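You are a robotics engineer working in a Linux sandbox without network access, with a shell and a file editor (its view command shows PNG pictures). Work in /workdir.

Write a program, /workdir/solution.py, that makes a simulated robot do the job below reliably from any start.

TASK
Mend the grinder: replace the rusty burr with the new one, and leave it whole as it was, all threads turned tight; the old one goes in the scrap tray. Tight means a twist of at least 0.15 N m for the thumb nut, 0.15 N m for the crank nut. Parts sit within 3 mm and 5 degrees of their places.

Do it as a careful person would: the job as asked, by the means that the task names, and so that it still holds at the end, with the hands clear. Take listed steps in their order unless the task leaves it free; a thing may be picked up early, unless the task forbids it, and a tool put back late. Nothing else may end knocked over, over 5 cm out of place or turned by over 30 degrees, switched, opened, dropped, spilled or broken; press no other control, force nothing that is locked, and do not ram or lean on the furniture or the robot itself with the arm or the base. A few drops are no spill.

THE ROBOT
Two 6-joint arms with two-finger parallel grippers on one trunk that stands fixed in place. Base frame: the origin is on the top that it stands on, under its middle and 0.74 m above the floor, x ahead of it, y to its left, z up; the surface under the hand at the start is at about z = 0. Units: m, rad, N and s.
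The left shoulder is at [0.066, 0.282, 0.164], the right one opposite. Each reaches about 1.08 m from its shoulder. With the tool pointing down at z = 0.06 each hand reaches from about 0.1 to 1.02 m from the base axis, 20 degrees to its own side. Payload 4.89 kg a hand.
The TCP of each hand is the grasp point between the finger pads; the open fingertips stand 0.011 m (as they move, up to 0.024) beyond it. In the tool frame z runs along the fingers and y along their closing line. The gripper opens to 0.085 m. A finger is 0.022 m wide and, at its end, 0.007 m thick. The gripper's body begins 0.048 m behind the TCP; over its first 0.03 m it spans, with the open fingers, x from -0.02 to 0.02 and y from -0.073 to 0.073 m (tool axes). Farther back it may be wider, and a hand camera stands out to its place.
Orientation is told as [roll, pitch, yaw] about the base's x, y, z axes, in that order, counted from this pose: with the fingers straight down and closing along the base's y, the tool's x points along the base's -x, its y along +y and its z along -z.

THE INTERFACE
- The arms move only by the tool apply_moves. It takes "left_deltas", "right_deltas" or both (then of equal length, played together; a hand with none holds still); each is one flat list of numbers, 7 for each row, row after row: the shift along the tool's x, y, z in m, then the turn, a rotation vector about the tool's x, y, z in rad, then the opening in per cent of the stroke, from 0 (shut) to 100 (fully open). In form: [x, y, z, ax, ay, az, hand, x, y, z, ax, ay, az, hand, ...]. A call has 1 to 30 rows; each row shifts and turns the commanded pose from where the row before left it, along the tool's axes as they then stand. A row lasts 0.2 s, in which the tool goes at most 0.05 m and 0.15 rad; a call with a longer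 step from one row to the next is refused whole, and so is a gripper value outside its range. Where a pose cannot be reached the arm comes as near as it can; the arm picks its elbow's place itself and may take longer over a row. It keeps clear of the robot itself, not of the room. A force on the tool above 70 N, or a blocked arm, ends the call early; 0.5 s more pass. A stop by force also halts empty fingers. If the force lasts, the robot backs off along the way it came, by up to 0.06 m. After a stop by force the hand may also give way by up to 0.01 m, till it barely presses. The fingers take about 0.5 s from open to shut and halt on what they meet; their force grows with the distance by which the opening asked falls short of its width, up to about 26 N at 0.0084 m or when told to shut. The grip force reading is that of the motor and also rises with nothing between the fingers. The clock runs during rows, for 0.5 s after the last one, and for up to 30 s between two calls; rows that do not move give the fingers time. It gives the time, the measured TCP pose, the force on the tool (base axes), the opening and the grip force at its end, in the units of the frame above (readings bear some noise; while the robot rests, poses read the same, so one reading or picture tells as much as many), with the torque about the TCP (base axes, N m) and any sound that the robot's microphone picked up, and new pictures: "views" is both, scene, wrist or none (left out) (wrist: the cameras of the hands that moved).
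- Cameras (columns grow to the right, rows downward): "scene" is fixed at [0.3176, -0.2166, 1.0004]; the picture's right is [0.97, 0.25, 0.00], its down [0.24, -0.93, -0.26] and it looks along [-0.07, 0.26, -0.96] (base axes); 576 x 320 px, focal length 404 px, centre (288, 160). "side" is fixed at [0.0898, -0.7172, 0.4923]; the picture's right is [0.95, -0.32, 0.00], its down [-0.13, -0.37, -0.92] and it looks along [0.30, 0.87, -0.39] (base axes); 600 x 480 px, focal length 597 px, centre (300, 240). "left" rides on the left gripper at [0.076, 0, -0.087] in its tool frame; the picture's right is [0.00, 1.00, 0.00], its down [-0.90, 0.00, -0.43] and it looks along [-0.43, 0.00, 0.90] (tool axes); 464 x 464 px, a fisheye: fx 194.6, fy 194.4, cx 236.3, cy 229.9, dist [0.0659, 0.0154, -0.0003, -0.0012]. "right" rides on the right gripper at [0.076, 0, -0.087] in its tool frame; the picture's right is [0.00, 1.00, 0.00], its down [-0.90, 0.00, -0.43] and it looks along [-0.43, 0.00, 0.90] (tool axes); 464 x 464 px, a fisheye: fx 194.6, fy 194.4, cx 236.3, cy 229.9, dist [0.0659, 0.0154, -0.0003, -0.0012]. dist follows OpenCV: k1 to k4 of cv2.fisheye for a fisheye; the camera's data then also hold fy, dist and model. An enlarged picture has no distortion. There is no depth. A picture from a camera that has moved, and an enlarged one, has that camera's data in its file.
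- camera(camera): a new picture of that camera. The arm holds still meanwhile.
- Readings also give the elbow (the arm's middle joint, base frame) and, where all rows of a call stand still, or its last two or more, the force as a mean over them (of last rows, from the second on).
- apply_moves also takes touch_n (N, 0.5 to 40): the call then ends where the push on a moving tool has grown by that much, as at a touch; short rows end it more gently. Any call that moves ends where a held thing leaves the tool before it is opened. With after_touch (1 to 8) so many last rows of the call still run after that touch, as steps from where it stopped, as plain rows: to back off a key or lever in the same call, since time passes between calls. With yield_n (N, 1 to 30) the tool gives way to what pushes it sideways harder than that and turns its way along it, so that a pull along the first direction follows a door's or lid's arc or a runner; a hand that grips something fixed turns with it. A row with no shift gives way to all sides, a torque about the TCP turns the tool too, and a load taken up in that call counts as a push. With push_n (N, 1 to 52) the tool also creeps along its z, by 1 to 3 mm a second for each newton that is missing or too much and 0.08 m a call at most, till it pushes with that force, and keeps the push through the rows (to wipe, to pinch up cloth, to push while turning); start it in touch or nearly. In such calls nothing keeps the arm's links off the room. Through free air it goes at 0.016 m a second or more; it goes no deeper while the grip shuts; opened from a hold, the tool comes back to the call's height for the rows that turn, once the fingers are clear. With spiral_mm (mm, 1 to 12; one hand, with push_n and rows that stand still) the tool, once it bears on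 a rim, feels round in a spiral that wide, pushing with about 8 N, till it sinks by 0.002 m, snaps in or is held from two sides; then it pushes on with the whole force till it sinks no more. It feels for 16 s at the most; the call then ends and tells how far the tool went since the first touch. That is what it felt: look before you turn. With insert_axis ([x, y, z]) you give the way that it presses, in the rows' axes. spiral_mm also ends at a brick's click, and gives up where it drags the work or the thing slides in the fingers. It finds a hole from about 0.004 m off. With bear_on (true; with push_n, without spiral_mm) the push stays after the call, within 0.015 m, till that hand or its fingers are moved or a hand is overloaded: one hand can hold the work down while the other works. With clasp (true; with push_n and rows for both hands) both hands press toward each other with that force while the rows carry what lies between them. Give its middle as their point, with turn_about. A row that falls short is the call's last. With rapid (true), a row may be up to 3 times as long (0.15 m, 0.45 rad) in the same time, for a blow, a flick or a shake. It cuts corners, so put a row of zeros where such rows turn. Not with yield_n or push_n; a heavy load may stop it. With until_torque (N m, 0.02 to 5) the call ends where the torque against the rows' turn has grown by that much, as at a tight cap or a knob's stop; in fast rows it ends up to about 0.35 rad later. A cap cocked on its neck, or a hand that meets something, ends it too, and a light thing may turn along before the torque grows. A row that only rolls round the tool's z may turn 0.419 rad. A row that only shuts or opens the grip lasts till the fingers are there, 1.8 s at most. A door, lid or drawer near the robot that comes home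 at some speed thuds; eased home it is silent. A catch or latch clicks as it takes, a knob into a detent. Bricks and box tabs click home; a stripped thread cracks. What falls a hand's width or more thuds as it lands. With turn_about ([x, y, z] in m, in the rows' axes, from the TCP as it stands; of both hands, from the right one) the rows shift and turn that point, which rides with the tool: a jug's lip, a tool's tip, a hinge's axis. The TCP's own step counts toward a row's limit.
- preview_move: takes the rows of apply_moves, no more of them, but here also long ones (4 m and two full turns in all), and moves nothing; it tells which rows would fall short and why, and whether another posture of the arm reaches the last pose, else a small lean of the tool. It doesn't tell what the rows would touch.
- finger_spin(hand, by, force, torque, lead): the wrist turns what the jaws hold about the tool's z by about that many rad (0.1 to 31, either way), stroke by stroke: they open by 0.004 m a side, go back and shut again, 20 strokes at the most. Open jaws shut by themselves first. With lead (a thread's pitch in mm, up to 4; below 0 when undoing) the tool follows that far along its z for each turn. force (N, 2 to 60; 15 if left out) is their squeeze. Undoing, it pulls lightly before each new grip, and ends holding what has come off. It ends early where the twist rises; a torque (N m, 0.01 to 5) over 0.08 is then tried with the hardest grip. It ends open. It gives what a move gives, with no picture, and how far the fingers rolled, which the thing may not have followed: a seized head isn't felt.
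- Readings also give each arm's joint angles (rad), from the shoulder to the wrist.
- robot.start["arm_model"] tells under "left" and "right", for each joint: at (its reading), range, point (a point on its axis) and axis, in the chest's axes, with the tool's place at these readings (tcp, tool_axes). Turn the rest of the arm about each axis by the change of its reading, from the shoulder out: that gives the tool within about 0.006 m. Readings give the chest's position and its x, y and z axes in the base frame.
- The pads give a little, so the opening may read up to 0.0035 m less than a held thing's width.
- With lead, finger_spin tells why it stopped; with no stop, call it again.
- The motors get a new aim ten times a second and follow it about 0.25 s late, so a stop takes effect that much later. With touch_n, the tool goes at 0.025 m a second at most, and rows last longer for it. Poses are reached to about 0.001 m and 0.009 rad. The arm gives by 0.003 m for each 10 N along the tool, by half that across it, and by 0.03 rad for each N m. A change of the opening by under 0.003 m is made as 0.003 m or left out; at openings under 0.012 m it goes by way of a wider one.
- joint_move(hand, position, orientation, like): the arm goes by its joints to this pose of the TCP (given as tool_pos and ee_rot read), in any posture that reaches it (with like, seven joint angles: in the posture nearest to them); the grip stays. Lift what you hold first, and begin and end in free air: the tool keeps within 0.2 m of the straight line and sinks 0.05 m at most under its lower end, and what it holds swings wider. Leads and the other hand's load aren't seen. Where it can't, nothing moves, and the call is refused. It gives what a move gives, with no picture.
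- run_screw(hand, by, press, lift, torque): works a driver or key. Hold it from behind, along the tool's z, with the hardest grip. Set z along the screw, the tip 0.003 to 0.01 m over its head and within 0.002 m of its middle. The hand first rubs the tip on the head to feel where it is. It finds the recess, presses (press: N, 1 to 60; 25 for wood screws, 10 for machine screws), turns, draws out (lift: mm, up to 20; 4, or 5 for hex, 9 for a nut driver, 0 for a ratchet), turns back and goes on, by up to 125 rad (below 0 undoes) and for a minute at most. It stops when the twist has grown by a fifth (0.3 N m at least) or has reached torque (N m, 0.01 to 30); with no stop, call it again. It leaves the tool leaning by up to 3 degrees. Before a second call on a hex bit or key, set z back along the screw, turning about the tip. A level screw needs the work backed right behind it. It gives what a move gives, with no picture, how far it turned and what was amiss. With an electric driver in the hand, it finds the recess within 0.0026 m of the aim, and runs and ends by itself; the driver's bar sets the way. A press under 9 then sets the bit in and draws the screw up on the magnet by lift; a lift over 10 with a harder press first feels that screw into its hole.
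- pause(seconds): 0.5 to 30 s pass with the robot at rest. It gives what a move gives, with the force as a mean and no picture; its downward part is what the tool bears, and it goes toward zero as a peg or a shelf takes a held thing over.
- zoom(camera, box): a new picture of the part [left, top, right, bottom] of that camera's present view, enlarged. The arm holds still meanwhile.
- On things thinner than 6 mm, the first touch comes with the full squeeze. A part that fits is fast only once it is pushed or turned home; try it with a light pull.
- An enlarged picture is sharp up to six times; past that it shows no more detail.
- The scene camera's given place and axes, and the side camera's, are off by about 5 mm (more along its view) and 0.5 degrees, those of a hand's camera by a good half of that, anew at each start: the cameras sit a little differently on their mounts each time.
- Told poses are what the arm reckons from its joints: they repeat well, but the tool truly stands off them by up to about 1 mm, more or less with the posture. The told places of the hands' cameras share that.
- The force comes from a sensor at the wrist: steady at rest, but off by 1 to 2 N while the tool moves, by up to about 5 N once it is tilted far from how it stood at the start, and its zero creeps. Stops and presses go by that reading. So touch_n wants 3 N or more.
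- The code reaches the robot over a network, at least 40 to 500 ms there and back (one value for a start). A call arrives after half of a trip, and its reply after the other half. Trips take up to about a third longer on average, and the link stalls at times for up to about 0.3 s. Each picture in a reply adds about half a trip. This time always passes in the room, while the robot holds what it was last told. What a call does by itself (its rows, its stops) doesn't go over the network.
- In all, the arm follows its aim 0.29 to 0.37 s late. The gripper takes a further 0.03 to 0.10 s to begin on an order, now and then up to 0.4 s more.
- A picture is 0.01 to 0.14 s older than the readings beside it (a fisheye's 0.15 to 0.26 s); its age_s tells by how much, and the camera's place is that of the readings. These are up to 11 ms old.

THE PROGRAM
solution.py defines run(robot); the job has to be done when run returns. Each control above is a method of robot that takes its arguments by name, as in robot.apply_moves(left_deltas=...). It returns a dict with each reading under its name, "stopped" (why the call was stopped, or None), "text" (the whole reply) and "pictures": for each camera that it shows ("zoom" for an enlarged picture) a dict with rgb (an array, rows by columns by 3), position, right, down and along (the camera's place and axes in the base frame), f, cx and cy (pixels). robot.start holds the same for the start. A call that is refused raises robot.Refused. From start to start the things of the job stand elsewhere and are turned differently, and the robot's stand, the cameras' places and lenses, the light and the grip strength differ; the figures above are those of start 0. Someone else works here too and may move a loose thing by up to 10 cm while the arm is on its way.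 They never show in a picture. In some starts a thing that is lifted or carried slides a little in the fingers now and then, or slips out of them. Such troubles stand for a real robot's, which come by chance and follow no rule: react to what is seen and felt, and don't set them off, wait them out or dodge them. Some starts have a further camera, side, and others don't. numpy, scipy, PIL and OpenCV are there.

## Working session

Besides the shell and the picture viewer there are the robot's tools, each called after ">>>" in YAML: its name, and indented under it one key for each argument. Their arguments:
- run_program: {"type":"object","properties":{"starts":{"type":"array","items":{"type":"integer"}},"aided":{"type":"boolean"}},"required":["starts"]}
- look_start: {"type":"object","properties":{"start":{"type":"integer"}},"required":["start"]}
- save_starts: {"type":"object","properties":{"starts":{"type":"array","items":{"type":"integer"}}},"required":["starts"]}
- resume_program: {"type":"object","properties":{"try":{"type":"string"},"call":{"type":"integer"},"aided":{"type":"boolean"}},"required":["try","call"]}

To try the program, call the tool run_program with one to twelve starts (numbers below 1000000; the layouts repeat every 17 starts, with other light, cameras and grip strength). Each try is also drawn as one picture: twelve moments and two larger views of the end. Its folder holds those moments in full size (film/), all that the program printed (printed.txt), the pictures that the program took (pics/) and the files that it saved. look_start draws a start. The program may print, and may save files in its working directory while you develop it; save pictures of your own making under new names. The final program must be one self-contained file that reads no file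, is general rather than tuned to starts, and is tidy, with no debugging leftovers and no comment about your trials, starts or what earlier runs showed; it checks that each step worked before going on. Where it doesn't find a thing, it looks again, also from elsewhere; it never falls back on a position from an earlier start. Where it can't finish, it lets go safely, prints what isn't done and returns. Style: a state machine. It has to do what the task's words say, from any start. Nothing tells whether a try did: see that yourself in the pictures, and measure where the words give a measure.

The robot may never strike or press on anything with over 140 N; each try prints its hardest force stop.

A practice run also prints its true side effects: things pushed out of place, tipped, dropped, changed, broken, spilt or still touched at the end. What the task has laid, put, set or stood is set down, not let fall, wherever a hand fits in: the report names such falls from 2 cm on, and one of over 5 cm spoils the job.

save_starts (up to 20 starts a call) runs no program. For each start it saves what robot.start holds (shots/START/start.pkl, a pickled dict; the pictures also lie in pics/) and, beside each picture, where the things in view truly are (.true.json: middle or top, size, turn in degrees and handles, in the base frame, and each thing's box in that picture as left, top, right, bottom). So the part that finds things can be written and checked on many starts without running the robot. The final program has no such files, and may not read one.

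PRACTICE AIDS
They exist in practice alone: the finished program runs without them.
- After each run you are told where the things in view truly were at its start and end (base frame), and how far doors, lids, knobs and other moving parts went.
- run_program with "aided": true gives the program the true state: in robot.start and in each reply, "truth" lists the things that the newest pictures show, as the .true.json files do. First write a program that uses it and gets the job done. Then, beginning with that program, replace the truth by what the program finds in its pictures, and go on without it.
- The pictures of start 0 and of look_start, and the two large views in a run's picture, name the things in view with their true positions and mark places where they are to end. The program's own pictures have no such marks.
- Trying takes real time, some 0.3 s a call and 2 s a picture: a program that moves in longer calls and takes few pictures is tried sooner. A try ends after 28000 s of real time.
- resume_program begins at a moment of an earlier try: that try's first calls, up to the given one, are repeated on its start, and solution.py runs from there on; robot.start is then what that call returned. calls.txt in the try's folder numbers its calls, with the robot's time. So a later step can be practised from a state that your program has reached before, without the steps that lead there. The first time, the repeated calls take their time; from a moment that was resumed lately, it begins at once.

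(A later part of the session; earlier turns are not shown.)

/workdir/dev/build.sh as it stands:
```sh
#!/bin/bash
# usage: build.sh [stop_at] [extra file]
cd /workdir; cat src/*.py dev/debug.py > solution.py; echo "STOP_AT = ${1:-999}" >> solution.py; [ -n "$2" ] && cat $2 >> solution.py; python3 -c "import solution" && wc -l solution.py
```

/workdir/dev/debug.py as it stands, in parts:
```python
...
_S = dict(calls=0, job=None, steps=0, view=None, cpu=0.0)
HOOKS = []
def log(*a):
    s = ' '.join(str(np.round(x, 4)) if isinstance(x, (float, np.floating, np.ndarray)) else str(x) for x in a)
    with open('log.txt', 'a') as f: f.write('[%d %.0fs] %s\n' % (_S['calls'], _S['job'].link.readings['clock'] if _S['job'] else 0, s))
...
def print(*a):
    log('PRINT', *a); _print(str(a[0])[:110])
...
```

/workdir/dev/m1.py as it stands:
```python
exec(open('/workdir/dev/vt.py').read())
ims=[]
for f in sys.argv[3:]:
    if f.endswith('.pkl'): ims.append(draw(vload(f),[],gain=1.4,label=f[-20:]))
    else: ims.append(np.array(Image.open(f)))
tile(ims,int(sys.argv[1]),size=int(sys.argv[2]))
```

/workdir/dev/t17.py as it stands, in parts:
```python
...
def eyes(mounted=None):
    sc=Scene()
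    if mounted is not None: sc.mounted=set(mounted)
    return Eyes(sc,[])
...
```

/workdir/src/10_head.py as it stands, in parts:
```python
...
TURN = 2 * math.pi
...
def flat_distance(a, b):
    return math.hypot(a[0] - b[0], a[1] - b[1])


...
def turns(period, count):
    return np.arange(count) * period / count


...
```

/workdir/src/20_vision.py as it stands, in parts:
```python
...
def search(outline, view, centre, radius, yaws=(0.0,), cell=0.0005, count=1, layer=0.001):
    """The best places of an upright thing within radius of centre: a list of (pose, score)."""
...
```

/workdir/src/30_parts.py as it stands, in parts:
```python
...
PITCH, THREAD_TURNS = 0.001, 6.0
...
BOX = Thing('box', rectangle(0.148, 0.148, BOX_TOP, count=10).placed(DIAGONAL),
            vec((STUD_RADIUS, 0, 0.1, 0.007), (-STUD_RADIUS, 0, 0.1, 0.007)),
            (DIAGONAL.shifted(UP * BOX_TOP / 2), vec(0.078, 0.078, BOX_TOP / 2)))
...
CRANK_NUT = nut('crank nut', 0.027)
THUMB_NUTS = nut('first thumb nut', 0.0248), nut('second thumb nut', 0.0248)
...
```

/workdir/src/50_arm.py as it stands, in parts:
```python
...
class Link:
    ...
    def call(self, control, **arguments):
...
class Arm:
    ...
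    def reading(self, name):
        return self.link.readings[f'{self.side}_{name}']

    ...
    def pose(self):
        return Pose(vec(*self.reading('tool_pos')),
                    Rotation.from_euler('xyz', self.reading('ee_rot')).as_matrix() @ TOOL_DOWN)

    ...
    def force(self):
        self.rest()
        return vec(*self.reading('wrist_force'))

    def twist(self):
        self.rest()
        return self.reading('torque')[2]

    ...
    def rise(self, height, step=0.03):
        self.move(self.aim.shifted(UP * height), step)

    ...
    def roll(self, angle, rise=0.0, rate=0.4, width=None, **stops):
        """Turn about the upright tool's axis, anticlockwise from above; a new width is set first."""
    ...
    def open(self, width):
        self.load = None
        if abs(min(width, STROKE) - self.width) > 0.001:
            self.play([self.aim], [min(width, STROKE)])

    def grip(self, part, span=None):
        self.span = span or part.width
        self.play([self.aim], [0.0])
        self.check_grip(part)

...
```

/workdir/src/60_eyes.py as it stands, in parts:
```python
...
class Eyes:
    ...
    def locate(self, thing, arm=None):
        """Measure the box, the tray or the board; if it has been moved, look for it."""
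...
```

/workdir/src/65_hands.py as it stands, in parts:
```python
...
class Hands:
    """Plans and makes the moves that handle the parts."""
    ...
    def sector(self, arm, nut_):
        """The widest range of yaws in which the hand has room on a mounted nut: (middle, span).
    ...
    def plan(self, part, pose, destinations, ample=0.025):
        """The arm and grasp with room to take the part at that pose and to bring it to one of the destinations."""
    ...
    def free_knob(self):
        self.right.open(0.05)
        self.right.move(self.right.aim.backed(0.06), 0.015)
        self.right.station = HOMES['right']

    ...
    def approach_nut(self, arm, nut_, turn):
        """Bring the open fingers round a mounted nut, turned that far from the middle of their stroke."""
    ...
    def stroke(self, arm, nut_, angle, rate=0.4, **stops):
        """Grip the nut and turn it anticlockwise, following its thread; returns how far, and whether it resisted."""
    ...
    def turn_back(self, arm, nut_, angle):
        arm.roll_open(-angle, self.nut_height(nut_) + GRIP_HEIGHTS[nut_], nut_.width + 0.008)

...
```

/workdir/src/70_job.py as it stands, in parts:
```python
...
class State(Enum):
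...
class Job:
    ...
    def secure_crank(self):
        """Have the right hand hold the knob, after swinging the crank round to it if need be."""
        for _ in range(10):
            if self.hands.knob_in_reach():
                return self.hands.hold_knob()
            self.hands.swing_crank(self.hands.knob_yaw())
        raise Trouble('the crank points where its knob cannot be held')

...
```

```bash
cd /workdir && python3 - <<'E'
import re,glob
for f in sorted(glob.glob('runs/024_*/log.txt')):
    out=[];prev=None
    for l in open(f):
        m=re.search(r'stroke (\S+) done (\S+) (RESIST)? ?turns (\S+) T (\S+) Fz (\S+) \| ank nut z \S+ yaw (\S+) \| spindle z \S+ yaw (\S+)',l)
        if m:
            y=float(m[7])-float(m[8]); d=0 if prev is None else (y-prev+180)%360-180; prev=y
            out.append('%s%s %d/%d T%s'%('F' if m[1]=='-0.70' else 'p' if m[1]=='-0.40' else 'r','!' if m[3] else '',-d,-float(m[2])*57.3,m[5].replace('0.','.')))
    print(f[9:-8],' | '.join(out[2:]))
E
sed -n '1205,1240p' runs/024_start6/trace.txt | cut -c1-210 | sed 's/| r .*//' | cut -c1-200
```

```text
start18 F 40/40 T.05 | p! 9/9 T-.02 | F! 10/15 T-.03 | p 22/22 T.12 | F 35/40 T.20 | p! 0/9 T-.01 | F 27/40 T.28 | p! 0/6 T-.01
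start2 F 38/40 T.10 | p! 10/9 T.01 | F! 10/14 T.04 | p 22/22 T.18 | F 33/40 T.24 | p! 0/7 T.02 | F 28/40 T.35 | p! 0/7 T.04
start20 F 39/40 T.04 | p! 9/9 T-.03 | F! 11/11 T-.03 | p 21/22 T.08 | F 39/40 T.20 | p! 0/8 T-.03 | F 27/40 T.24 | p! 1/6 T-.06
start23 F 39/40 T.03 | p! 13/12 T-.02 | F! 11/13 T-.03 | p 21/22 T.11 | F 34/40 T.21 | p! 1/9 T-.02 | F 28/40 T.25 | p! 0/8 T-.02
start24 F 39/40 T.07 | p! 7/5 T-.01 | F! 10/13 T-.02 | p 22/22 T.09 | F 36/40 T.14 | p! 1/9 T-.03 | F 26/40 T.21 | p! 1/5 T-.01
start28 
start30 F 37/40 T.06 | p! 8/7 T-.01 | F! 11/12 T-.01 | p 22/22 T.11 | F 37/40 T.19 | p! -1/1 T-.10 | F 30/40 T.17 | p! 1/2 T.00
start31 F 39/40 T.07 | p! 7/7 T-.01 | F! 10/13 T-.02 | p 22/22 T.13 | F 35/40 T.21 | p! 1/8 T.00 | F 28/40 T.25 | p! 0/6 T.00
start33 F 38/40 T.07 | p! 9/8 T.01 | F! 11/12 T.01 | p 21/22 T.13 | F 38/40 T.22 | p! 1/9 T.00 | F 27/40 T.29 | p! 1/5 T-.02
start43 F 38/40 T.08 | p! 7/6 T-.01 | F! 14/36 T-.02 | p 20/22 T.11 | F 38/40 T.20 | p! 2/2 T.00 | F 32/40 T.31 | p! 0/6 T-.02
start6 F 38/40 T.04 | p! 7/7 T-.07 | F! 14/13 T-.02 | p 21/22 T.07 | F 38/40 T.19 | p! 3/1 T-.03 | F 25/40 T.24 | p! 0/1 T-.02
start7 F 39/40 T.09 | p! 9/8 T-.03 | F 38/40 T.15 | p 15/22 T.17 | F 38/40 T.24 | p! 2/2 T.00 | F! 8/13 T-.02 | p! 1/1 T-.03
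1205 apply_moves {'left_deltas': 7, 'until_torque': 0.18} t=1948.0 l [0.3541, 0.0603, 0.2229] [0.007, -0.002, 2.07] F[-2.1, -0.1, 1.1] T[0.01, -0.27, -0.07] w0.0266 q2.66 
1206 camera {'camera': 'left'} t=0.0  ['taken']
1207 apply_moves {'left_deltas': 2} t=1949.6 l [0.3542, 0.0603, 0.2228] [0.007, -0.002, 2.203] F[-1.4, -1.3, 0.8] T[0.19, -0.16, -0.05] w0.0356 q2.793 
1208 apply_moves {'left_deltas': 1} t=1950.8 l [0.3542, 0.0603, 0.2229] [0.007, -0.001, 2.201] F[-1.6, -1.1, 1.4] T[0.16, -0.18, -0.05] w0.0263 q2.791 
1209 pause {'seconds': 0.5} t=1952.0 l [0.3541, 0.0603, 0.2229] [0.007, -0.001, 2.201] F[-1.7, -1.5, 1.4] T[0.21, -0.19, -0.05] w0.0263 q2.791 
1210 apply_moves {'left_deltas': 9, 'until_torque': 0.34} t=1953.7 l [0.3545, 0.0606, 0.2229] [0.012, 0.002, 1.967] F[-1.9, -0.4, 1.1] T[0.06, -0.23, -0.02] w0.0263 q2.553 
1211 camera {'camera': 'left'} t=0.0  ['taken']
1212 apply_moves {'left_deltas': 2} t=1955.2 l [0.3546, 0.0607, 0.2228] [0.012, 0.0, 2.208] F[-1.2, -0.5, 1.5] T[0.08, -0.15, -0.03] w0.0353 q2.793 
1213 apply_moves {'left_deltas': 1} t=1956.8 l [0.3545, 0.0607, 0.2229] [0.012, 0.0, 2.206] F[-1.9, 0.0, 1.7] T[0.02, -0.19, -0.02] w0.0266 q2.793 
1214 pause {'seconds': 0.5} t=1958.0 l [0.3545, 0.0607, 0.2229] [0.012, 0.0, 2.206] F[-1.6, -0.4, 1.7] T[0.07, -0.14, -0.03] w0.0266 q2.793 
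1215 apply_moves {'left_deltas': 7, 'until_torque': 0.18} t=1961.0 l [0.3547, 0.0608, 0.2228] [0.016, 0.001, 1.815] F[-1.6, 0.0, 1.3] T[0.07, -0.19, 0.07] w0.0266 q2.398 
1216 camera {'camera': 'left'} t=0.0  ['taken']
1217 apply_moves {'left_deltas': 3} t=1962.8 l [0.3545, 0.0607, 0.2228] [0.01, -0.002, 2.206] F[-2.4, -0.1, 1.4] T[0.04, -0.28, -0.02] w0.0356 q2.794 
1218 apply_moves {'left_deltas': 1} t=1964.0 l [0.3545, 0.0608, 0.2229] [0.01, -0.002, 2.208] F[-2.5, -0.4, 1.8] T[0.13, -0.26, -0.02] w0.0263 q2.794 
1219 pause {'seconds': 0.5} t=1965.2 l [0.3545, 0.0608, 0.2229] [0.01, -0.002, 2.208] F[-2.5, -0.3, 1.7] T[0.1, -0.25, -0.03] w0.0263 q2.794 
1220 apply_moves {'left_deltas': 9, 'until_torque': 0.34} t=1968.9 l [0.3549, 0.0611, 0.2227] [0.016, 0.007, 1.517] F[-1.0, 0.2, 0.6] T[0.02, -0.14, 0.19] w0.0259 q2.1 
1221 camera {'camera': 'left'} t=0.0  ['taken']
1222 apply_moves {'left_deltas': 3} t=1970.9 l [0.3544, 0.0606, 0.2225] [0.011, 0.0, 2.208] F[-1.7, -0.5, 1.1] T[0.09, -0.22, -0.03] w0.0349 q2.794 
1223 apply_moves {'left_deltas': 1} t=1972.1 l [0.3544, 0.0606, 0.2226] [0.011, 0.0, 2.206] F[-1.7, -0.4, 1.3] T[0.1, -0.17, -0.04] w0.0266 q2.793 
1224 pause {'seconds': 0.5} t=1973.2 l [0.3544, 0.0606, 0.2226] [0.011, 0.0, 2.206] F[-1.8, -0.7, 1.5] T[0.15, -0.18, -0.04] w0.0266 q2.793 
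1225 apply_moves {'left_deltas': 7, 'until_torque': 0.18} t=1974.3 l [0.3545, 0.0608, 0.2226] [0.012, 0.0, 2.183] F[-2.3, -0.5, 1.5] T[0.05, -0.22, -0.03] w0.0266 q2.768 
1226 camera {'camera': 'left'} t=0.0  ['taken']
1227 apply_moves {'left_deltas': 2} t=1976.0 l [0.3545, 0.0608, 0.2225] [0.012, 0.0, 2.201] F[-2.1, -0.9, 1.9] T[0.11, -0.26, 0.0] w0.0356 q2.786 
1228 apply_moves {'left_deltas': 1} t=1977.1 l [0.3545, 0.0608, 0.2226] [0.01, 0.0, 2.201] F[-1.4, -0.9, 1.8] T[0.14, -0.19, 0.01] w0.0266 q2.787 
1229 pause {'seconds': 0.5} t=1978.3 l [0.3545, 0.0608, 0.2226] [0.01, 0.0, 2.201] F[-1.6, -0.9, 2.0] T[0.14, -0.22, 0.01] w0.0266 q2.787 
1230 apply_moves {'left_deltas': 9, 'until_torque': 0.34} t=1982.0 l [0.3551, 0.0609, 0.2221] [0.014, 0.007, 1.513] F[-1.3, -0.8, 1.6] T[0.08, -0.19, 0.24] w0.0259 q2.096 
1231 camera {'camera': 'left'} t=0.0  ['taken']
1232 apply_moves {'left_deltas': 3} t=1983.7 l [0.3546, 0.0604, 0.2222] [0.009, 0.0, 2.208] F[-1.4, -0.4, 1.3] T[0.05, -0.18, -0.06] w0.0349 q2.796 
1233 apply_moves {'left_deltas': 1} t=1984.8 l [0.3542, 0.0604, 0.2228] [0.008, 0.0, 2.204] F[-2.0, 0.0, 0.9] T[0.01, -0.25, -0.04] w0.0266 q2.794 
1234 pause {'seconds': 0.5} t=1986.1 l [0.3542, 0.0604, 0.2228] [0.008, 0.0, 2.204] F[-1.7, -0.3, 0.8] T[0.04, -0.21, -0.04] w0.0266 q2.793 
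1235 apply_moves {'left_deltas': 7, 'until_torque': 0.18} t=1987.2 l [0.3543, 0.0607, 0.2227] [0.007, 0.0, 2.182] F[-1.9, -0.3, 1.5] T[0.1, -0.18, -0.02] w0.0263 q2.77 
1236 camera {'camera': 'left'} t=0.0  ['taken']
1237 apply_moves {'left_deltas': 1} t=1988.6 l [0.3543, 0.0607, 0.2226] [0.007, 0.0, 2.182] F[-1.7, -0.9, 1.2] T[0.15, -0.24, -0.02] w0.041 q2.77 
1238 apply_moves {'left_deltas': 3} t=1990.0 l [0.3544, 0.061, 0.2672] [0.007, 0.0, 2.182] F[-2.3, -0.3, 1.3] T[0.03, -0.28, -0.02] w0.041 q2.77 
1239 pause {'seconds': 0.5} t=1991.2 l [0.3544, 0.061, 0.2675] [0.007, 0.0, 2.182] F[-2.6, -0.3, 1.3] T[0.02, -0.33, -0.02] w0.041 q2.77 
1240 zoom {'camera': 'left', 'box': [196, 195, 274, 273]} t=0.0  ['5.81 times; it has an f, cx and cy of its own']
```

```bash
cd /workdir && python3 dev/m1.py 3 420 runs/024_start28/v/0095_new_burr.jpg runs/024_start28/v/0545_new_burr.jpg runs/024_start28/v/0556_new_burr.jpg; cat src/20_vision.py
```

```text
# ---------------------------------------------------------------- pictures and edge fitting

RED, GREY = vec(2.5, -5, 2.5), vec(-3, 0, 3)


class View:
    """A picture, with the camera's pose corrected by its measured mounting error.

    screens are what stands in the camera's way, as blocks in the axes of the tool.
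    """

    def __init__(self, picture, correction=ORIGIN, tool=ORIGIN, screens=()):
        self.tool, self.screens = tool, screens
        axes = np.column_stack([picture['right'], picture['down'], picture['along']])
        self.told = Pose(np.array(picture['position'], float), Rotation.from_matrix(axes).as_matrix())
        self.pose = self.told @ correction
        self.focal = vec(picture['f'], picture.get('fy', picture['f']))
        self.centre = vec(picture['cx'], picture['cy']) - 0.5
        self.dist = picture['dist'] if picture.get('model') == 'fisheye' else None
        self.rgb = np.asarray(picture['rgb'], np.float32)
        self.tones = cv2.GaussianBlur(np.log(self.rgb + 20), (0, 0), 1.0)

    def project(self, points):
        local = (np.asarray(points) - self.pose.p) @ self.pose.R
        return self.centre + self.focal * image_plane(local, self.dist)

    def inside(self, pixels, margin=3):
        height, width = self.rgb.shape[:2]
        u, v = pixels[..., 0], pixels[..., 1]
        framed = (u > margin) & (u < width - margin) & (v > margin) & (v < height - margin)
        return framed if self.dist is None else framed & (np.linalg.norm(pixels - self.centre, axis=-1) < 0.47 * width)

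    def outline(self, shape, pose):
        """The edges of a shape at that pose that the camera can see, in the shape's axes."""
        outline = shape.seen_from(pose.inverse().apply(self.pose.p))
        points, eye = (self.tool.inverse() @ pose).apply(outline.points), self.tool.inverse().apply(self.pose.p)
        hidden = np.zeros(len(points), bool)
        for screen in self.screens:
            hidden |= screen.between(points, eye)
        return outline if hidden.mean() > 0.7 else outline.only(~hidden)

    def table_tone(self):
        table, valid = self.top_down(self.tones, at_height(self.pose.p, 0) * [1, 0.7, 1], 0.0, 15, 0.015)
        return np.median(table[valid], axis=0)

    def coloured(self, colour, table_tone):
        """The same view, bright only where it stands out from the table's tone toward that colour."""
        view = copy.copy(self)
        view.tones = np.repeat(((self.tones - table_tone) @ colour > 1)[..., None], 3, -1).astype(np.float32)
        return view

    def top_down(self, image, centre, z, reach, cell):
        """The image laid onto the level plane at height z, indexed [x, y], and where it is valid."""
        steps = np.arange(-reach, reach + 1) * cell
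        grid = np.stack(np.meshgrid(centre[0] + steps, centre[1] + steps, [z], indexing='ij'), -1)
        pixels = self.project(grid[:, :, 0])
        return sample(image, pixels), self.inside(pixels)


def image_plane(local, dist=None):
    """Points in a camera's axes, projected for a focal length of 1."""
    if dist is None:
        return local[..., :2] / np.maximum(local[..., 2:], 1e-3)
    off_axis = np.maximum(np.linalg.norm(local[..., :2], axis=-1, keepdims=True), 1e-9)
    angle = np.minimum(np.arctan2(off_axis, local[..., 2:]), 1.6)
    bend = 1 + sum(k * angle ** (2 * i + 2) for i, k in enumerate(dist))
    return local[..., :2] * angle * bend / off_axis


def sample(image, pixels):
    return cv2.remap(image, pixels.astype(np.float32), None, cv2.INTER_LINEAR,
                     borderMode=cv2.BORDER_REPLICATE)


@dataclass(frozen=True)
class Outline:
    """Points on a thing's edges, each with the edge's direction.

    sign is +1 where the picture must grow brighter to the right of that direction
    (seen from above), -1 where darker, and 0 where either may be.
    """
    points: np.ndarray
    tangents: np.ndarray
    signs: np.ndarray
    roughness = 0.0

    def __add__(self, other):
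        return Outline(np.vstack([self.points, other.points]), np.vstack([self.tangents, other.tangents]),
                       np.concatenate([self.signs, other.signs]))

    def placed(self, pose):
        return Outline(pose.apply(self.points), self.tangents @ pose.R.T, self.signs)

    def only(self, keep):
        return Outline(self.points[keep], self.tangents[keep], self.signs[keep])

    def seen_from(self, eye):
        return self


def ring(radius, z=0.0, count=32, sign=0, x=0.0):
    a = (np.arange(count) + 0.5) * TURN / count
    return Outline(np.column_stack([x + radius * np.cos(a), radius * np.sin(a), np.full(count, z)]),
                   np.column_stack([-np.sin(a), np.cos(a), np.zeros(count)]), np.full(count, sign))


def line(a, b, count=8, sign=0):
    a, b = vec(*a), vec(*b)
    along = np.linspace(0.1, 0.9, count)[:, None]
    return Outline(a + along * (b - a), np.tile(unit(b - a), (count, 1)), np.full(count, sign))


def rectangle(length, width, z=0.0, count=8, sign=0):
    corners = [(i * length / 2, j * width / 2, z) for i, j in ((1, -1), (1, 1), (-1, 1), (-1, -1))]
    sides = [line(corners[i - 1], corners[i], count, sign) for i in range(4)]
    return sides[0] + sides[1] + sides[2] + sides[3]


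def edge_strength(slope, sign):
    """How strong an edge is, from the slope of the three colours across it."""
    size = np.sqrt((slope ** 2).mean(-1))
    return np.where(sign == 0, size, np.maximum(sign * slope.mean(-1), 0))


def search(outline, view, centre, radius, yaws=(0.0,), cell=0.0005, count=1, layer=0.001):
    """The best places of an upright thing within radius of centre: a list of (pose, score)."""
    span = max(1, round(radius / cell))
    reach = span + int(np.hypot(*outline.points[:, :2].T).max() / cell) + 2
    pixel = np.linalg.norm(view.project(centre + vec(cell, 0, 0)) - view.project(centre))
    tones = cv2.GaussianBlur(view.tones, (0, 0), max(0.6 * pixel, 0.3))
    heights = np.round(outline.points[:, 2] / layer) * layer
    directions = np.arange(24) * TURN / 24
    slopes, maps = {}, {}
    for z in set(heights):
        image, valid = view.top_down(tones, centre, centre[2] + z, reach, cell)
        slopes[z] = [slope * valid[..., None] for slope in np.gradient(image, axis=(0, 1))]

    def response(z, direction, sign):
        key = z, direction if sign else direction % 12, sign
        if key not in maps:
            (dx, dy), (c, s, _) = slopes[z], heading(directions[direction])
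            across = edge_strength(s * dx - c * dy, sign)
            along = edge_strength(c * dx + s * dy, 0)
            maps[key] = (np.maximum(across - 0.5 * along, 0) / (across + 0.03)).astype(np.float32)
        return maps[key]

    scores = np.zeros((len(yaws), 2 * span + 1, 2 * span + 1), np.float32)
    for total, yaw in zip(scores, yaws):
        turned = outline.placed(Pose.upright([0, 0, 0], yaw))
        for point, tangent, sign, z in zip(turned.points, turned.tangents, turned.signs, heights):
            i, j = np.round(point[:2] / cell).astype(int) + reach - span
            direction = round(bearing(tangent) / TURN * 24) % 24
            total += response(z, direction, sign)[i:i + 2 * span + 1, j:j + 2 * span + 1]
    best, best_yaw = scores.max(0) / len(heights), scores.argmax(0)
    found = []
    for _ in range(count):
        i, j = np.unravel_index(best.argmax(), best.shape)
        place = centre + vec(i - span, j - span, 0) * cell
        found.append((Pose.upright(place, yaws[best_yaw[i, j]]), float(best[i, j])))
        best[max(i - 12, 0):i + 13, max(j - 12, 0):j + 13] = 0
    return found


def nearest_edges(outline, view, window):
    """For each point of a placed outline: its normal in the picture, the edge found along it, a weight."""
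    pixels = view.project(outline.points)
    along = view.project(outline.points + 1e-4 * outline.tangents) - pixels
    along /= np.maximum(np.linalg.norm(along, axis=1, keepdims=True), 1e-9)
    normals = np.column_stack([-along[:, 1], along[:, 0]])
    offsets = np.arange(-window - 1, window + 1.01, 0.5)
    profile = np.mean([sample(view.tones, (pixels + side * along)[:, None] + offsets[:, None] * normals[:, None])
                       for side in (-2, 0, 2)], axis=0)
    strength = edge_strength(profile[:, 2:] - profile[:, :-2], outline.signs[:, None])
    before, here, after = strength[:, :-2], strength[:, 1:-1], strength[:, 2:]
    offsets = offsets[2:-2]
    merit = np.where((here >= before) & (here > after), here / (here + 0.05), 0)
    merit *= np.exp(-(offsets / window) ** 2)
    rows, peak = np.arange(len(pixels)), merit.argmax(1)
    before, here, after = before[rows, peak], here[rows, peak], after[rows, peak]
    shift = offsets[peak] + 0.25 * np.clip((after - before) / np.maximum(2 * here - before - after, 1e-6), -1, 1)
    weights = here ** 2 / (here ** 2 + 0.015 ** 2) * (merit[rows, peak] > 0) * view.inside(pixels)
    return normals, pixels + shift[:, None] * normals, weights


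def edge_tolerance(shape, view, pose):
    """By how many pixels a seen edge may miss the shape's."""
    return max(1.2, shape.roughness * view.focal.mean() / math.dist(view.pose.p, pose.p))


def all_round_match(shape, view, pose):
    """The matched share of the edges that run in the worst matched direction; a seam or a rim alone scores low."""
    outline, tolerance = view.outline(shape, pose).placed(pose), edge_tolerance(shape, view, pose)
    normals, found, weights = nearest_edges(outline, view, max(2.5, round(4 * tolerance) / 2))
    weights = weights * (np.abs(((view.project(outline.points) - found) * normals).sum(1)) < tolerance)
    matched = np.linalg.pinv(normals.T @ normals) @ (normals.T * weights) @ normals
    return float(np.linalg.eigvals(matched).real.min())


def refine(shape, views, pose, freedom, windows=(8, 6, 4, 3, 2.5, 2.5)):
    """Fit a pose to the edges in the views; returns it and the share of the outline that was matched.

    freedom says how far the pose is expected to be off: along, then about, its own three axes.
    """
    freedom = np.array(freedom, float)
    change = np.zeros(6)

    def moved(scaled):
        step = scaled * freedom
        return pose @ Pose(step[:3], rotation(step[3:]))

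    def misfit(scaled, edges):
        trial = moved(scaled)
        return np.concatenate([((view.project(trial.apply(outline.points)) - found) * normals).sum(1)
                               for view, outline, (normals, found, _) in zip(views, outlines, edges)])

    outlines = [view.outline(shape, pose) for view in views]
    tolerance = edge_tolerance(shape, views[0], pose)
    for window in np.maximum(windows, round(4 * tolerance) / 2):
        edges = [nearest_edges(outline.placed(moved(change)), view, window) for view, outline in zip(views, outlines)]
        weights = np.concatenate([weight for _, _, weight in edges])
        errors = misfit(change, edges)
        slopes = np.column_stack([(misfit(change + 0.01 * d, edges) - errors) / 0.01 for d in np.eye(6)])
        step = np.zeros(6)
        for _ in range(4):
            trust = 0.25 * weights / (1 + ((errors + slopes @ step) / (0.3 * window)) ** 2)
            step = -np.linalg.solve(slopes.T @ (trust[:, None] * slopes) + np.eye(6),
                                    slopes.T @ (trust * errors) + change)
        change = change + step
    return moved(change), float(np.mean(weights * (np.abs(misfit(change, edges)) < tolerance)))
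```

View /workdir/tmp/a.png

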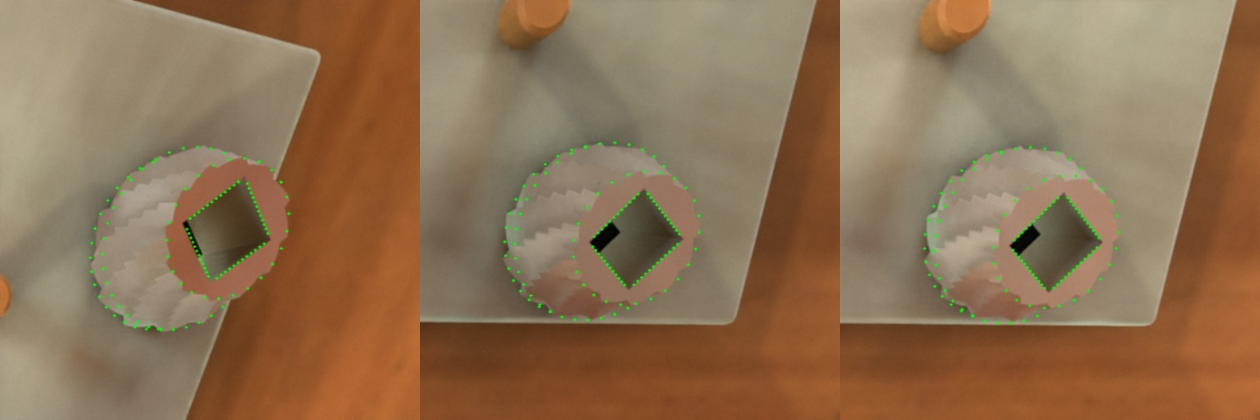

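```bash
cd /workdir; cat runs/024_*/trace.txt | grep -o "\['.*" | sed 's/[0-9.]\+/N/g' | cut -c1-200 | sort | uniq -c | sort -rn | head -12; grep -h "SOUND" runs/024_*/log.txt | sed 's/.*SOUND//; s/[0-9.]\+/N/g' | sort | uniq -c | sort -rn | head -5
cat > tmp/x_tight.py <<'E'
def _truth(arm, nut_):
    tr = arm.link.call('camera', camera=arm.side).get('truth') or []; o = ''
    for n in ('crank nut', 'grinder spindle', 'grinder crank'):
        T = [t for t in tr if t['name'] == n and 'centre' in t]
        if T: o += ' | %s %s %s %s' % (n[-5:], T[0]['centre'][2], T[0]['yaw'], T[0]['tilt'])
    return o
def _curve(self, arm, nut_, step, n, tag):
    arm.grip(nut_); z = arm.twist()
    for i in range(n):
        arm.roll(step); t0 = arm.reading('torque')[2]; t = arm.twist()
        log(tag, round(math.degrees(step * (i + 1))), 'T %.2f %.2f' % (t0 - z, t - z), 'F', arm.force(), _truth(arm, nut_))
    self.scene.turns[nut_] -= step * n / TURN
    self.turn_back(arm, nut_, step * n); log('zero after', arm.twist() - z)
def _tight(self, arm, nut_):
    _, span = self.sector(arm, nut_)
    while (to_go := (THREAD_TURNS - 0.08 - self.scene.turns[nut_]) * TURN) > 0.1:
        done, resisted = self.stroke(arm, nut_, -min(span, to_go)); self.turn_back(arm, nut_, done)
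    _curve(self, arm, nut_, -0.07, 45, 'tighten')
    _curve(self, arm, nut_, 0.07, 40, 'loosen')
    raise RuntimeError('end')
Hands.screw_tight = _tight
_un = Hands.unscrew
def _unscrew(self, arm, nut_):
    self.approach_nut(arm, nut_, 0.0)
    _curve(self, arm, nut_, 0.07, 20, 'first loosen')
    arm.rise(0.04); _un(self, arm, nut_)
Hands.unscrew = _unscrew
def _hook(job):
    if job.state is State.LIFT_OFF: job.state, job.part = State.FIT_CRANK_NUT, CRANK_NUT
    if job.state is State.UNDO_CRANK_NUT and job.scene.turns[CRANK_NUT] < 1: job.state = State.FIT_CRANK_NUT
HOOKS.append(_hook)
E
dev/build.sh 999 tmp/x_tight.py
```

```text
   1534 ['N times; it has an f, cx and cy of its own']
    322 ['taken']
    106 ['stopped in row N (left hand): the torque grew by the amount asked; the commanded pose is now the measured one']
     45 ['stopped in row N (right hand): the torque grew by the amount asked; the commanded pose is now the measured one']
      2 ['stopped in row N (left hand): the held thing left the tool; the commanded pose is now the measured one']
      1 ['heard: thud', 'stopped in row N (left hand): the held thing left the tool; the commanded pose is now the measured one']
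     81  stopped in row N (left hand): the force on the tool changed by as much []
     28  stopped in row N (right hand): the force on the tool changed by as muc []
     11  stopped in row N (left hand): the force on the tool changed by as muc []
      2  stopped in row N (left hand): the held thing left the tool; the comman []
      1  stopped in row N (left hand): the held thing left the tool; the comma ['heard: thud']
2369 solution.py
```

>>> run_program:
  starts: [6]
  aided: true

```text
start 6: the program ran to its end; ended at 5525 s after 4116 calls; force stops 0; side effects: none; picture: runs/025_start6/film.png
truly, at the start (base frame, m): grinder box middle [0.354, 0.062, 0.053], turned -119.0 degrees; grounds box middle [0.333, 0.074, 0.035], turned -119.0 degrees; grinder spindle middle [0.354, 0.062, 0.137], turned -164.0 degrees; burr middle [0.401, 0.374, 0.025], turned 39.0 degrees; grinder hopper middle [0.354, 0.062, 0.133], turned -74.0 degrees; grinder crank middle [0.313, 0.05, 0.207], turned -164.0 degrees; thumb nut middle [0.332, 0.141, 0.101], turned -119.0 degrees; thumb nut middle [0.377, -0.016, 0.101], turned -119.0 degrees; crank nut middle [0.354, 0.062, 0.205], turned -164.0 degrees; rusty burr middle [0.354, 0.062, 0.107], turned -164.0 degrees; grinder scrap top [0.331, -0.153, 0.004], turned -89.0 degrees; grinder leaflet middle [0.616, 0.09, 0.133], turned -86.0 degrees
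truly, at the end (base frame, m): grinder box middle [0.358, 0.064, 0.053], turned -120.0 degrees; grounds box middle [0.337, 0.077, 0.035], turned -120.0 degrees; grinder spindle middle [0.358, 0.064, 0.137], turned -53.0 degrees; burr middle [0.401, 0.374, 0.025], turned 39.0 degrees; grinder hopper middle [0.359, 0.064, 0.133], turned -75.0 degrees; grinder crank middle [0.387, 0.032, 0.207], turned -49.0 degrees; thumb nut middle [0.337, 0.144, 0.101], turned -119.0 degrees; thumb nut middle [0.379, -0.015, 0.101], turned -119.0 degrees; crank nut middle [0.359, 0.064, 0.205], turned 43.0 degrees; rusty burr middle [0.358, 0.065, 0.107], turned -53.0 degrees; grinder scrap top [0.331, -0.153, 0.004], turned -89.0 degrees; spares board middle [0.382, 0.401, 0.013], turned -101.0 degrees
FIT_CRANK_NUT: the left wrist cannot turn that far
FIT_CRANK_NUT: the left wrist cannot turn that far
FIT_CRANK_NUT: the left wrist cannot turn that far
FIT_CRANK_NUT: the left wrist cannot turn that far
FIT_CRANK_NUT: the left wrist cannot turn that far
FIT_CRANK_NUT: the left wrist cannot turn that far
FIT_CRANK_NUT: the left wrist cannot turn that far
FIT_CRANK_NUT: the left wrist cannot turn that far
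FIT_CRANK_NUT: the left wrist cannot turn that far
FIT_CRANK_NUT: the left wrist cannot turn that far
Not done: the rusty burr is not in the scrap tray; the new burr is not fitted; the first thumb nut is not fitt
END calls 4116 troubles 10
```

```bash
cd /workdir && grep -n "loosen\|tighten\|zero after\|=====\|PRINT" runs/025_start6/log.txt | head -105 | sed 's/^[0-9]*:\[[0-9]* [0-9]*s\] //; s/F \[.*\]//; s/ | indle [0-9.]*//; s/ | crank [0-9.]*//' | cut -c1-100 | paste - - | column -t -s$'\t'
```

```text
bash: column: command not found
```

```bash
cd /workdir && grep -n "loosen\|tighten\|zero after\|=====\|PRINT" runs/025_start6/log.txt | head -105 | sed 's/^[0-9]*:\[[0-9]* [0-9]*s\] //; s/F \[.*\]//; s/ | indle [0-9.]*//; s/ | crank [0-9.]*//; s/| k nut//; s/\.0 / /g; s/first //' | cut -c1-70 | paste - - -
```

```text
===== 0 SURVEY 	===== 1 CALIBRATE 	===== 2 FIND_NEW_BURR 
===== 3 UNDO_CRANK_NUT crank nut	loosen 4 T -0.06 -0.03    0.205 -51 0 -53 0 -53 0	loosen 8 T -0.06 -0.06    0.205 -47 0 -53 0 -53 0
loosen 12 T -0.12 -0.09    0.205 -43 0 -53 0 -53 0	loosen 16 T -0.08 -0.06    0.205 -39 0 -53 0 -53 0	loosen 20 T -0.06 -0.04    0.205 -35 0 -53 0 -53 0
loosen 24 T -0.02 -0.01    0.205 -31 0 -53 0 -53 0	loosen 28 T 0.00 0.00    0.205 -26 0 -53 0 -53 1	loosen 32 T -0.03 -0.02    0.205 -23 0 -53 0 -53 0
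loosen 36 T -0.03 -0.01    0.205 -19 0 -52 0 -53 0	loosen 40 T -0.06 -0.02    0.205 -14 0 -52 0 -53 1	loosen 44 T -0.02 0.00    0.205 -10 0 -52 0 -53 1
loosen 48 T -0.04 -0.03    0.205 -6 0 -52 0 -53 1	loosen 52 T -0.04 -0.01    0.205 -2 0 -52 0 -53 1	loosen 56 T -0.04 -0.02    0.205 2 0 -52 0 -53 1
loosen 60 T -0.03 0.00    0.205 6 0 -52 0 -53 1	loosen 64 T -0.02 -0.02    0.205 10 0 -52 0 -53 1	loosen 68 T -0.01 -0.02    0.205 14 0 -52 0 -53 1
loosen 72 T -0.04 -0.01    0.205 18 0 -52 0 -53 1	loosen 76 T -0.04 -0.02    0.205 22 0 -52 0 -53 1	loosen 80 T -0.03 -0.01    0.205 26 0 -52 0 -53 1
zero after -0.03	===== 4 LIFT_OFF crank	===== 5 START_CRANK_NUT crank nut
===== 6 UNDO_CRANK_NUT crank nut	tighten -4 T -0.01 0.00    0.205 142 1 -59 1 -55 1	tighten -8 T 0.00 0.00    0.205 138 1 -59 1 -55 1
tighten -12 T 0.02 0.02    0.205 134 1 -59 1 -55 1	tighten -16 T -0.01 -0.02    0.205 130 1 -59 1 -55 1	tighten -20 T 0.02 0.01    0.205 126 1 -59 1 -55 1
tighten -24 T 0.03 0.01    0.205 122 1 -60 1 -55 1	tighten -28 T 0.07 0.04    0.205 118 1 -60 1 -55 1	tighten -32 T 0.15 0.10    0.205 114 1 -60 1 -55 1
tighten -36 T 0.14 0.10    0.205 110 1 -60 1 -56 1	tighten -40 T 0.21 0.16    0.205 106 1 -60 1 -56 1	tighten -44 T 0.26 0.18    0.205 102 0 -60 0 -56 0
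tighten -48 T 0.28 0.16    0.205 98 0 -60 0 -56 0	tighten -52 T 0.37 0.27    0.205 94 1 -61 1 -56 1	tighten -56 T 0.44 0.29    0.205 90 0 -61 0 -56 0
tighten -60 T 0.49 0.36    0.205 87 0 -61 0 -56 0	tighten -64 T 0.47 0.35    0.205 84 0 -61 0 -56 0	tighten -68 T 0.44 0.31    0.205 83 0 -61 0 -56 0
tighten -72 T 0.41 0.30    0.205 82 0 -61 0 -56 0	tighten -76 T 0.30 0.23    0.205 81 0 -61 0 -56 0	tighten -80 T 0.26 0.22    0.205 81 0 -61 0 -56 0
tighten -84 T 0.21 0.19    0.205 81 0 -60 0 -56 0	tighten -88 T 0.13 0.11    0.205 81 1 -60 0 -56 1	tighten -92 T 0.27 0.21    0.205 80 1 -61 1 -56 1
tighten -96 T 0.43 0.32    0.205 79 1 -61 1 -57 1	tighten -100 T 0.49 0.34    0.205 77 1 -61 1 -57 1	tighten -104 T 0.41 0.31    0.205 76 1 -61 1 -57 1
tighten -108 T 0.35 0.28    0.205 76 1 -61 1 -56 1	tighten -112 T 0.32 0.26    0.205 75 1 -61 1 -56 1	tighten -116 T 0.25 0.22    0.205 75 1 -61 1 -56 1
tighten -120 T 0.17 0.17    0.205 75 1 -61 1 -56 1	tighten -124 T 0.17 0.15    0.205 75 1 -61 1 -56 1	tighten -128 T 0.31 0.25    0.205 74 1 -61 1 -56 1
tighten -132 T 0.44 0.33    0.205 73 1 -61 1 -57 1	tighten -136 T 0.48 0.37    0.205 72 1 -61 1 -57 1	tighten -140 T 0.35 0.27    0.205 71 1 -61 1 -56 1
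tighten -144 T 0.39 0.32    0.205 70 1 -61 1 -57 1	tighten -148 T 0.30 0.24    0.205 70 1 -61 1 -56 1	tighten -152 T 0.25 0.23    0.205 70 1 -61 1 -56 1
tighten -156 T 0.15 0.15    0.205 70 1 -61 1 -56 1	tighten -160 T 0.20 0.19    0.205 70 1 -61 1 -56 1	tighten -164 T 0.36 0.29    0.205 69 1 -61 1 -56 1
tighten -168 T 0.50 0.38    0.205 67 1 -61 1 -57 1	tighten -172 T 0.48 0.37    0.205 66 1 -61 1 -57 1	tighten -176 T 0.42 0.33    0.205 65 1 -61 1 -57 1
tighten -180 T 0.39 0.32    0.205 65 1 -61 1 -56 1	zero after -0.03	loosen 4 T -0.09 -0.07    0.204 70 1 -56 1 -52 1
loosen 8 T -0.12 -0.08    0.204 74 1 -56 1 -52 1	PRINT FIT_CRANK_NUT: the left wrist cannot turn that far	===== 7 RECOVER crank nut
===== 8 SEARCH crank nut	===== 9 UNDO_CRANK_NUT crank nut	loosen 4 T -0.14 -0.11    0.204 78 1 -55 0 -50 1
loosen 8 T -0.11 -0.07    0.204 82 0 -55 0 -50 0	loosen 12 T -0.11 -0.08    0.204 86 0 -55 0 -50 0	loosen 16 T -0.10 -0.07    0.205 90 1 -55 0 -50 1
loosen 20 T -0.10 -0.07    0.205 94 1 -55 0 -50 1	loosen 24 T -0.07 -0.07    0.205 98 1 -55 1 -51 1	loosen 28 T -0.08 -0.07    0.205 102 1 -55 1 -51 1
loosen 32 T -0.09 -0.07    0.205 106 1 -55 1 -51 1	loosen 36 T -0.04 -0.03    0.205 110 1 -55 1 -51 1	loosen 40 T -0.05 -0.04    0.205 114 1 -55 1 -51 1
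loosen 44 T -0.08 -0.08    0.205 118 1 -55 1 -51 1	loosen 48 T -0.15 -0.12    0.205 121 1 -55 1 -51 1	loosen 52 T -0.08 -0.06    0.205 126 1 -55 1 -51 1
loosen 56 T -0.03 -0.03    0.205 129 1 -55 1 -51 1	loosen 60 T -0.04 -0.04    0.205 133 1 -55 1 -51 1	loosen 64 T -0.05 -0.04    0.205 138 1 -55 1 -51 1
loosen 68 T -0.04 -0.02    0.205 141 1 -55 1 -51 1	loosen 72 T -0.01 0.00    0.205 145 1 -54 1 -51 1	loosen 76 T -0.02 -0.01    0.205 149 1 -54 1 -51 1
loosen 80 T -0.01 -0.01    0.205 154 1 -53 1 -51 1	zero after -0.01	===== 10 LIFT_OFF crank
===== 11 START_CRANK_NUT crank nut	===== 12 UNDO_CRANK_NUT crank nut	tighten -4 T 0.00 0.01    0.205 -84 1 -57 1 -53 1
```

```bash
cd /workdir && cat > tmp/x_tight.py <<'E'
def _yaw(arm, nut_):
    tr = arm.link.call('camera', camera=arm.side).get('truth') or []; o = []
    for n in (('crank nut', 'grinder spindle') if nut_ is CRANK_NUT else ('thumb nut', 'grinder box')):
        T = sorted([t for t in tr if t['name'] == n and 'centre' in t], key=lambda t: flat_distance(t['centre'], arm.pose.p)); o.append(T[0]['yaw'] if T else 0)
    y = o[1] - o[0]; last = _S.setdefault(nut_, [y, 0]); last[1] += (y - last[0] + 180) % 360 - 180; last[0] = y
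    return last[1]
def _curve(self, arm, nut_, step, n, tag, grips=1):
    out = []
    for g in range(grips):
        z = arm.twist(); arm.grip(nut_); _yaw(arm, nut_)
        for i in range(n):
            arm.roll(step); t0 = arm.reading('torque')[2]
            out.append('%d:%d' % (_yaw(arm, nut_), round(100 * (t0 - z))))
        self.turn_back(arm, nut_, step * n); out.append('/')
    log('CURVE', tag, ' '.join(out))
def _unscrew(self, arm, nut_):
    self.approach_nut(arm, nut_, 0.0)
    _curve(self, arm, nut_, 0.07, 7, nut_.name + ' first loosen', 3)
    _curve(self, arm, nut_, -0.14, 3, 'back', 2)
    _curve(self, arm, nut_, -0.07, 3, 'tighten', 14)
    _curve(self, arm, nut_, 0.1, 5, 'loosen', 6)
    _curve(self, arm, nut_, -0.1, 5, 'tighten2', 7)
    arm.open(0.04); arm.rise(0.05)
def _hook(job):
    if job.state is State.UNDO_CRANK_NUT:
        job.secure_crank(); _unscrew(job.hands, job.left, CRANK_NUT); job.hands.free_knob()
        n = max(THUMB_NUTS, key=lambda n: job.poses[n].p[1]); arm, _ = job.hands.plan(n, job.poses[n], []); job.eyes.locate(BOX, arm); _unscrew(job.hands, arm, n)
        raise RuntimeError('end')
HOOKS.append(_hook)
E
dev/build.sh 999 tmp/x_tight.py
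```

```text
2367 solution.py
```

>>> run_program:
  starts: [6]
  aided: true

```text
start 6: the program ran to its end; ended at 860 s after 946 calls; force stops 0; side effects: none; picture: runs/026_start6/film.png
truly, at the start (base frame, m): grinder box middle [0.354, 0.062, 0.053], turned -119.0 degrees; grounds box middle [0.333, 0.074, 0.035], turned -119.0 degrees; grinder spindle middle [0.354, 0.062, 0.137], turned -164.0 degrees; burr middle [0.401, 0.374, 0.025], turned 39.0 degrees; grinder hopper middle [0.354, 0.062, 0.133], turned -74.0 degrees; grinder crank middle [0.313, 0.05, 0.207], turned -164.0 degrees; thumb nut middle [0.332, 0.141, 0.101], turned -119.0 degrees; thumb nut middle [0.377, -0.016, 0.101], turned -119.0 degrees; crank nut middle [0.354, 0.062, 0.205], turned -164.0 degrees; rusty burr middle [0.354, 0.062, 0.107], turned -164.0 degrees; grinder scrap top [0.331, -0.153, 0.004], turned -89.0 degrees; grinder leaflet middle [0.616, 0.09, 0.133], turned -86.0 degrees
truly, at the end (base frame, m): grinder box middle [0.354, 0.064, 0.053], turned -119.0 degrees; grounds box middle [0.332, 0.075, 0.035], turned -118.0 degrees; grinder spindle middle [0.354, 0.063, 0.137], turned -60.0 degrees; burr middle [0.401, 0.374, 0.025], turned 39.0 degrees; grinder hopper middle [0.354, 0.064, 0.133], turned -74.0 degrees; grinder crank middle [0.377, 0.027, 0.207], turned -57.0 degrees; thumb nut middle [0.331, 0.142, 0.101], turned -143.0 degrees; thumb nut middle [0.377, -0.015, 0.101], turned -119.0 degrees; crank nut middle [0.354, 0.063, 0.205], turned -165.0 degrees; rusty burr middle [0.354, 0.063, 0.107], turned -59.0 degrees; grinder scrap top [0.331, -0.153, 0.004], turned -89.0 degrees; grinder leaflet middle [0.616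, 0.09, 0.133], turned -86.0 degrees; spares board middle [0.382, 0.401, 0.013], turned -101.0 degrees; scrap tray middle [0.331, -0.153, 0.013], turned -89.0 degrees
truly, parts that move: brown mailer left inner wall turns from 90 (shut) to 0 (open) degrees: 0 at the start, 0 to 0 on the way, 0 at the end
FAIL State.UNDO_CRANK_NUT RuntimeError('end') calls 946
```

```bash
cd /workdir && grep "CURVE\|PRINT" runs/026_start6/log.txt
```

```text
[182 266s] CURVE crank nut first loosen -3:-5 -7:-7 -11:-15 -15:-9 -19:-6 -23:-6 -27:-4 / -31:2 -34:-1 -38:1 -41:0 -44:1 -48:0 -52:-2 / -55:-2 -59:-2 -63:1 -67:-3 -71:-1 -75:0 -79:-5 /
[202 282s] CURVE back -75:1 -67:-1 -59:1 / -52:2 -44:-1 -38:-1 /
[343 390s] CURVE tighten -34:2 -31:-1 -27:1 / -23:0 -19:2 -16:0 / -13:11 -9:18 -5:21 / -2:8 2:7 6:8 / 10:9 14:11 18:7 / 21:10 25:12 29:13 / 32:11 36:13 40:11 / 42:14 47:15 50:15 / 53:19 57:18 61:20 / 63:20 67:20 71:20 / 74:19 78:23 82:24 / 83:28 87:23 90:29 / 91:20 91:14 92:24 / 92:22 92:17 92:22 /
[428 453s] CURVE loosen 90:-13 84:-12 79:-11 73:-11 67:-9 / 62:-15 56:-11 50:-8 45:-8 39:-8 / 34:-8 28:-6 22:-6 16:-5 11:-3 / 5:-8 -1:-9 -6:-4 -12:-14 -18:-6 / -23:0 -29:-2 -35:2 -40:0 -46:-1 / -51:-3 -57:-3 -61:-1 -67:-1 -73:-2 /
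[526 525s] CURVE tighten2 -70:2 -64:2 -59:3 -54:2 -48:2 / -43:-1 -37:-1 -32:-1 -26:0 -20:-2 / -15:10 -10:14 -4:28 1:30 5:36 / 11:7 16:8 22:10 28:10 34:14 / 38:15 44:13 50:17 55:21 60:18 / 65:21 70:25 76:25 81:24 87:28 / 87:16 90:24 95:33 100:33 105:31 /
[602 595s] CURVE first thumb nut first loosen -4:-3 -8:-3 -12:2 -16:-2 -20:-2 -24:0 -28:-1 / -32:-3 -36:0 -40:-3 -44:-4 -48:-2 -52:-1 -56:-2 / -60:2 -64:-1 -68:2 -72:0 -76:-1 -80:1 -84:0 /
[622 612s] CURVE back -76:2 -68:2 -60:1 / -53:0 -45:4 -37:0 /
[762 720s] CURVE tighten -33:2 -29:1 -25:2 / -21:3 -17:2 -13:2 / -9:0 -5:1 -1:9 / 3:11 6:20 9:26 / 10:14 10:23 12:25 / 13:19 13:11 13:28 / 13:20 13:10 13:22 / 14:19 14:12 15:17 / 14:24 14:18 14:20 / 14:22 14:12 14:19 / 15:22 15:15 15:14 / 15:22 15:15 15:14 / 15:24 16:22 16:18 / 16:26 16:15 16:10 /
[846 784s] CURVE loosen 10:-23 5:-12 -1:-2 -7:-2 -12:-6 / -18:-4 -24:-1 -29:-2 -35:-3 -41:-5 / -47:-2 -52:-2 -58:-4 -64:-4 -69:-3 / -75:0 -81:1 -87:-2 -92:-2 -98:-1 / -103:1 -109:-2 -114:-2 -120:-2 -126:-4 / -131:-2 -137:-1 -142:-1 -148:-1 -154:-2 /
[944 857s] CURVE tighten2 -148:-1 -142:-1 -137:2 -131:1 -125:2 / -119:1 -113:0 -107:-1 -102:2 -96:2 / -90:-3 -85:-1 -79:-1 -73:1 -67:-2 / -61:1 -55:1 -50:3 -44:4 -38:2 / -33:0 -27:2 -21:4 -15:4 -9:1 / -4:7 2:14 7:20 13:27 17:36 / 18:26 18:15 18:24 20:38 24:26 /
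```

```bash
cd /workdir
python3 - <<'E'
s=open('/workdir/tmp/x_tight.py').read()
s=s[:s.index('def _unscrew')]+'''
def _tight(self, arm, nut_):
    _, span = self.sector(arm, nut_)
    while (to_go := (THREAD_TURNS - 0.08 - self.scene.turns[nut_]) * TURN) > 0.1:
        done, resisted = self.stroke(arm, nut_, -min(span, to_go)); self.turn_back(arm, nut_, done)
    _curve(self, arm, nut_, -0.1, 4, 'tighten', 8)
    _curve(self, arm, nut_, 0.1, 4, 'loosen', 6)
    raise RuntimeError('end')
Hands.screw_tight = _tight
def _hook(job):
    if job.state is State.SCRAP_OLD_BURR: job.state, job.part = State.FIT_THUMB_NUT, THUMB_NUTS[0]
HOOKS.append(_hook)
'''
open('/workdir/tmp/x_tight2.py','w').write(s)
E
dev/build.sh 999 tmp/x_tight2.py
```

```text
2365 solution.py
```

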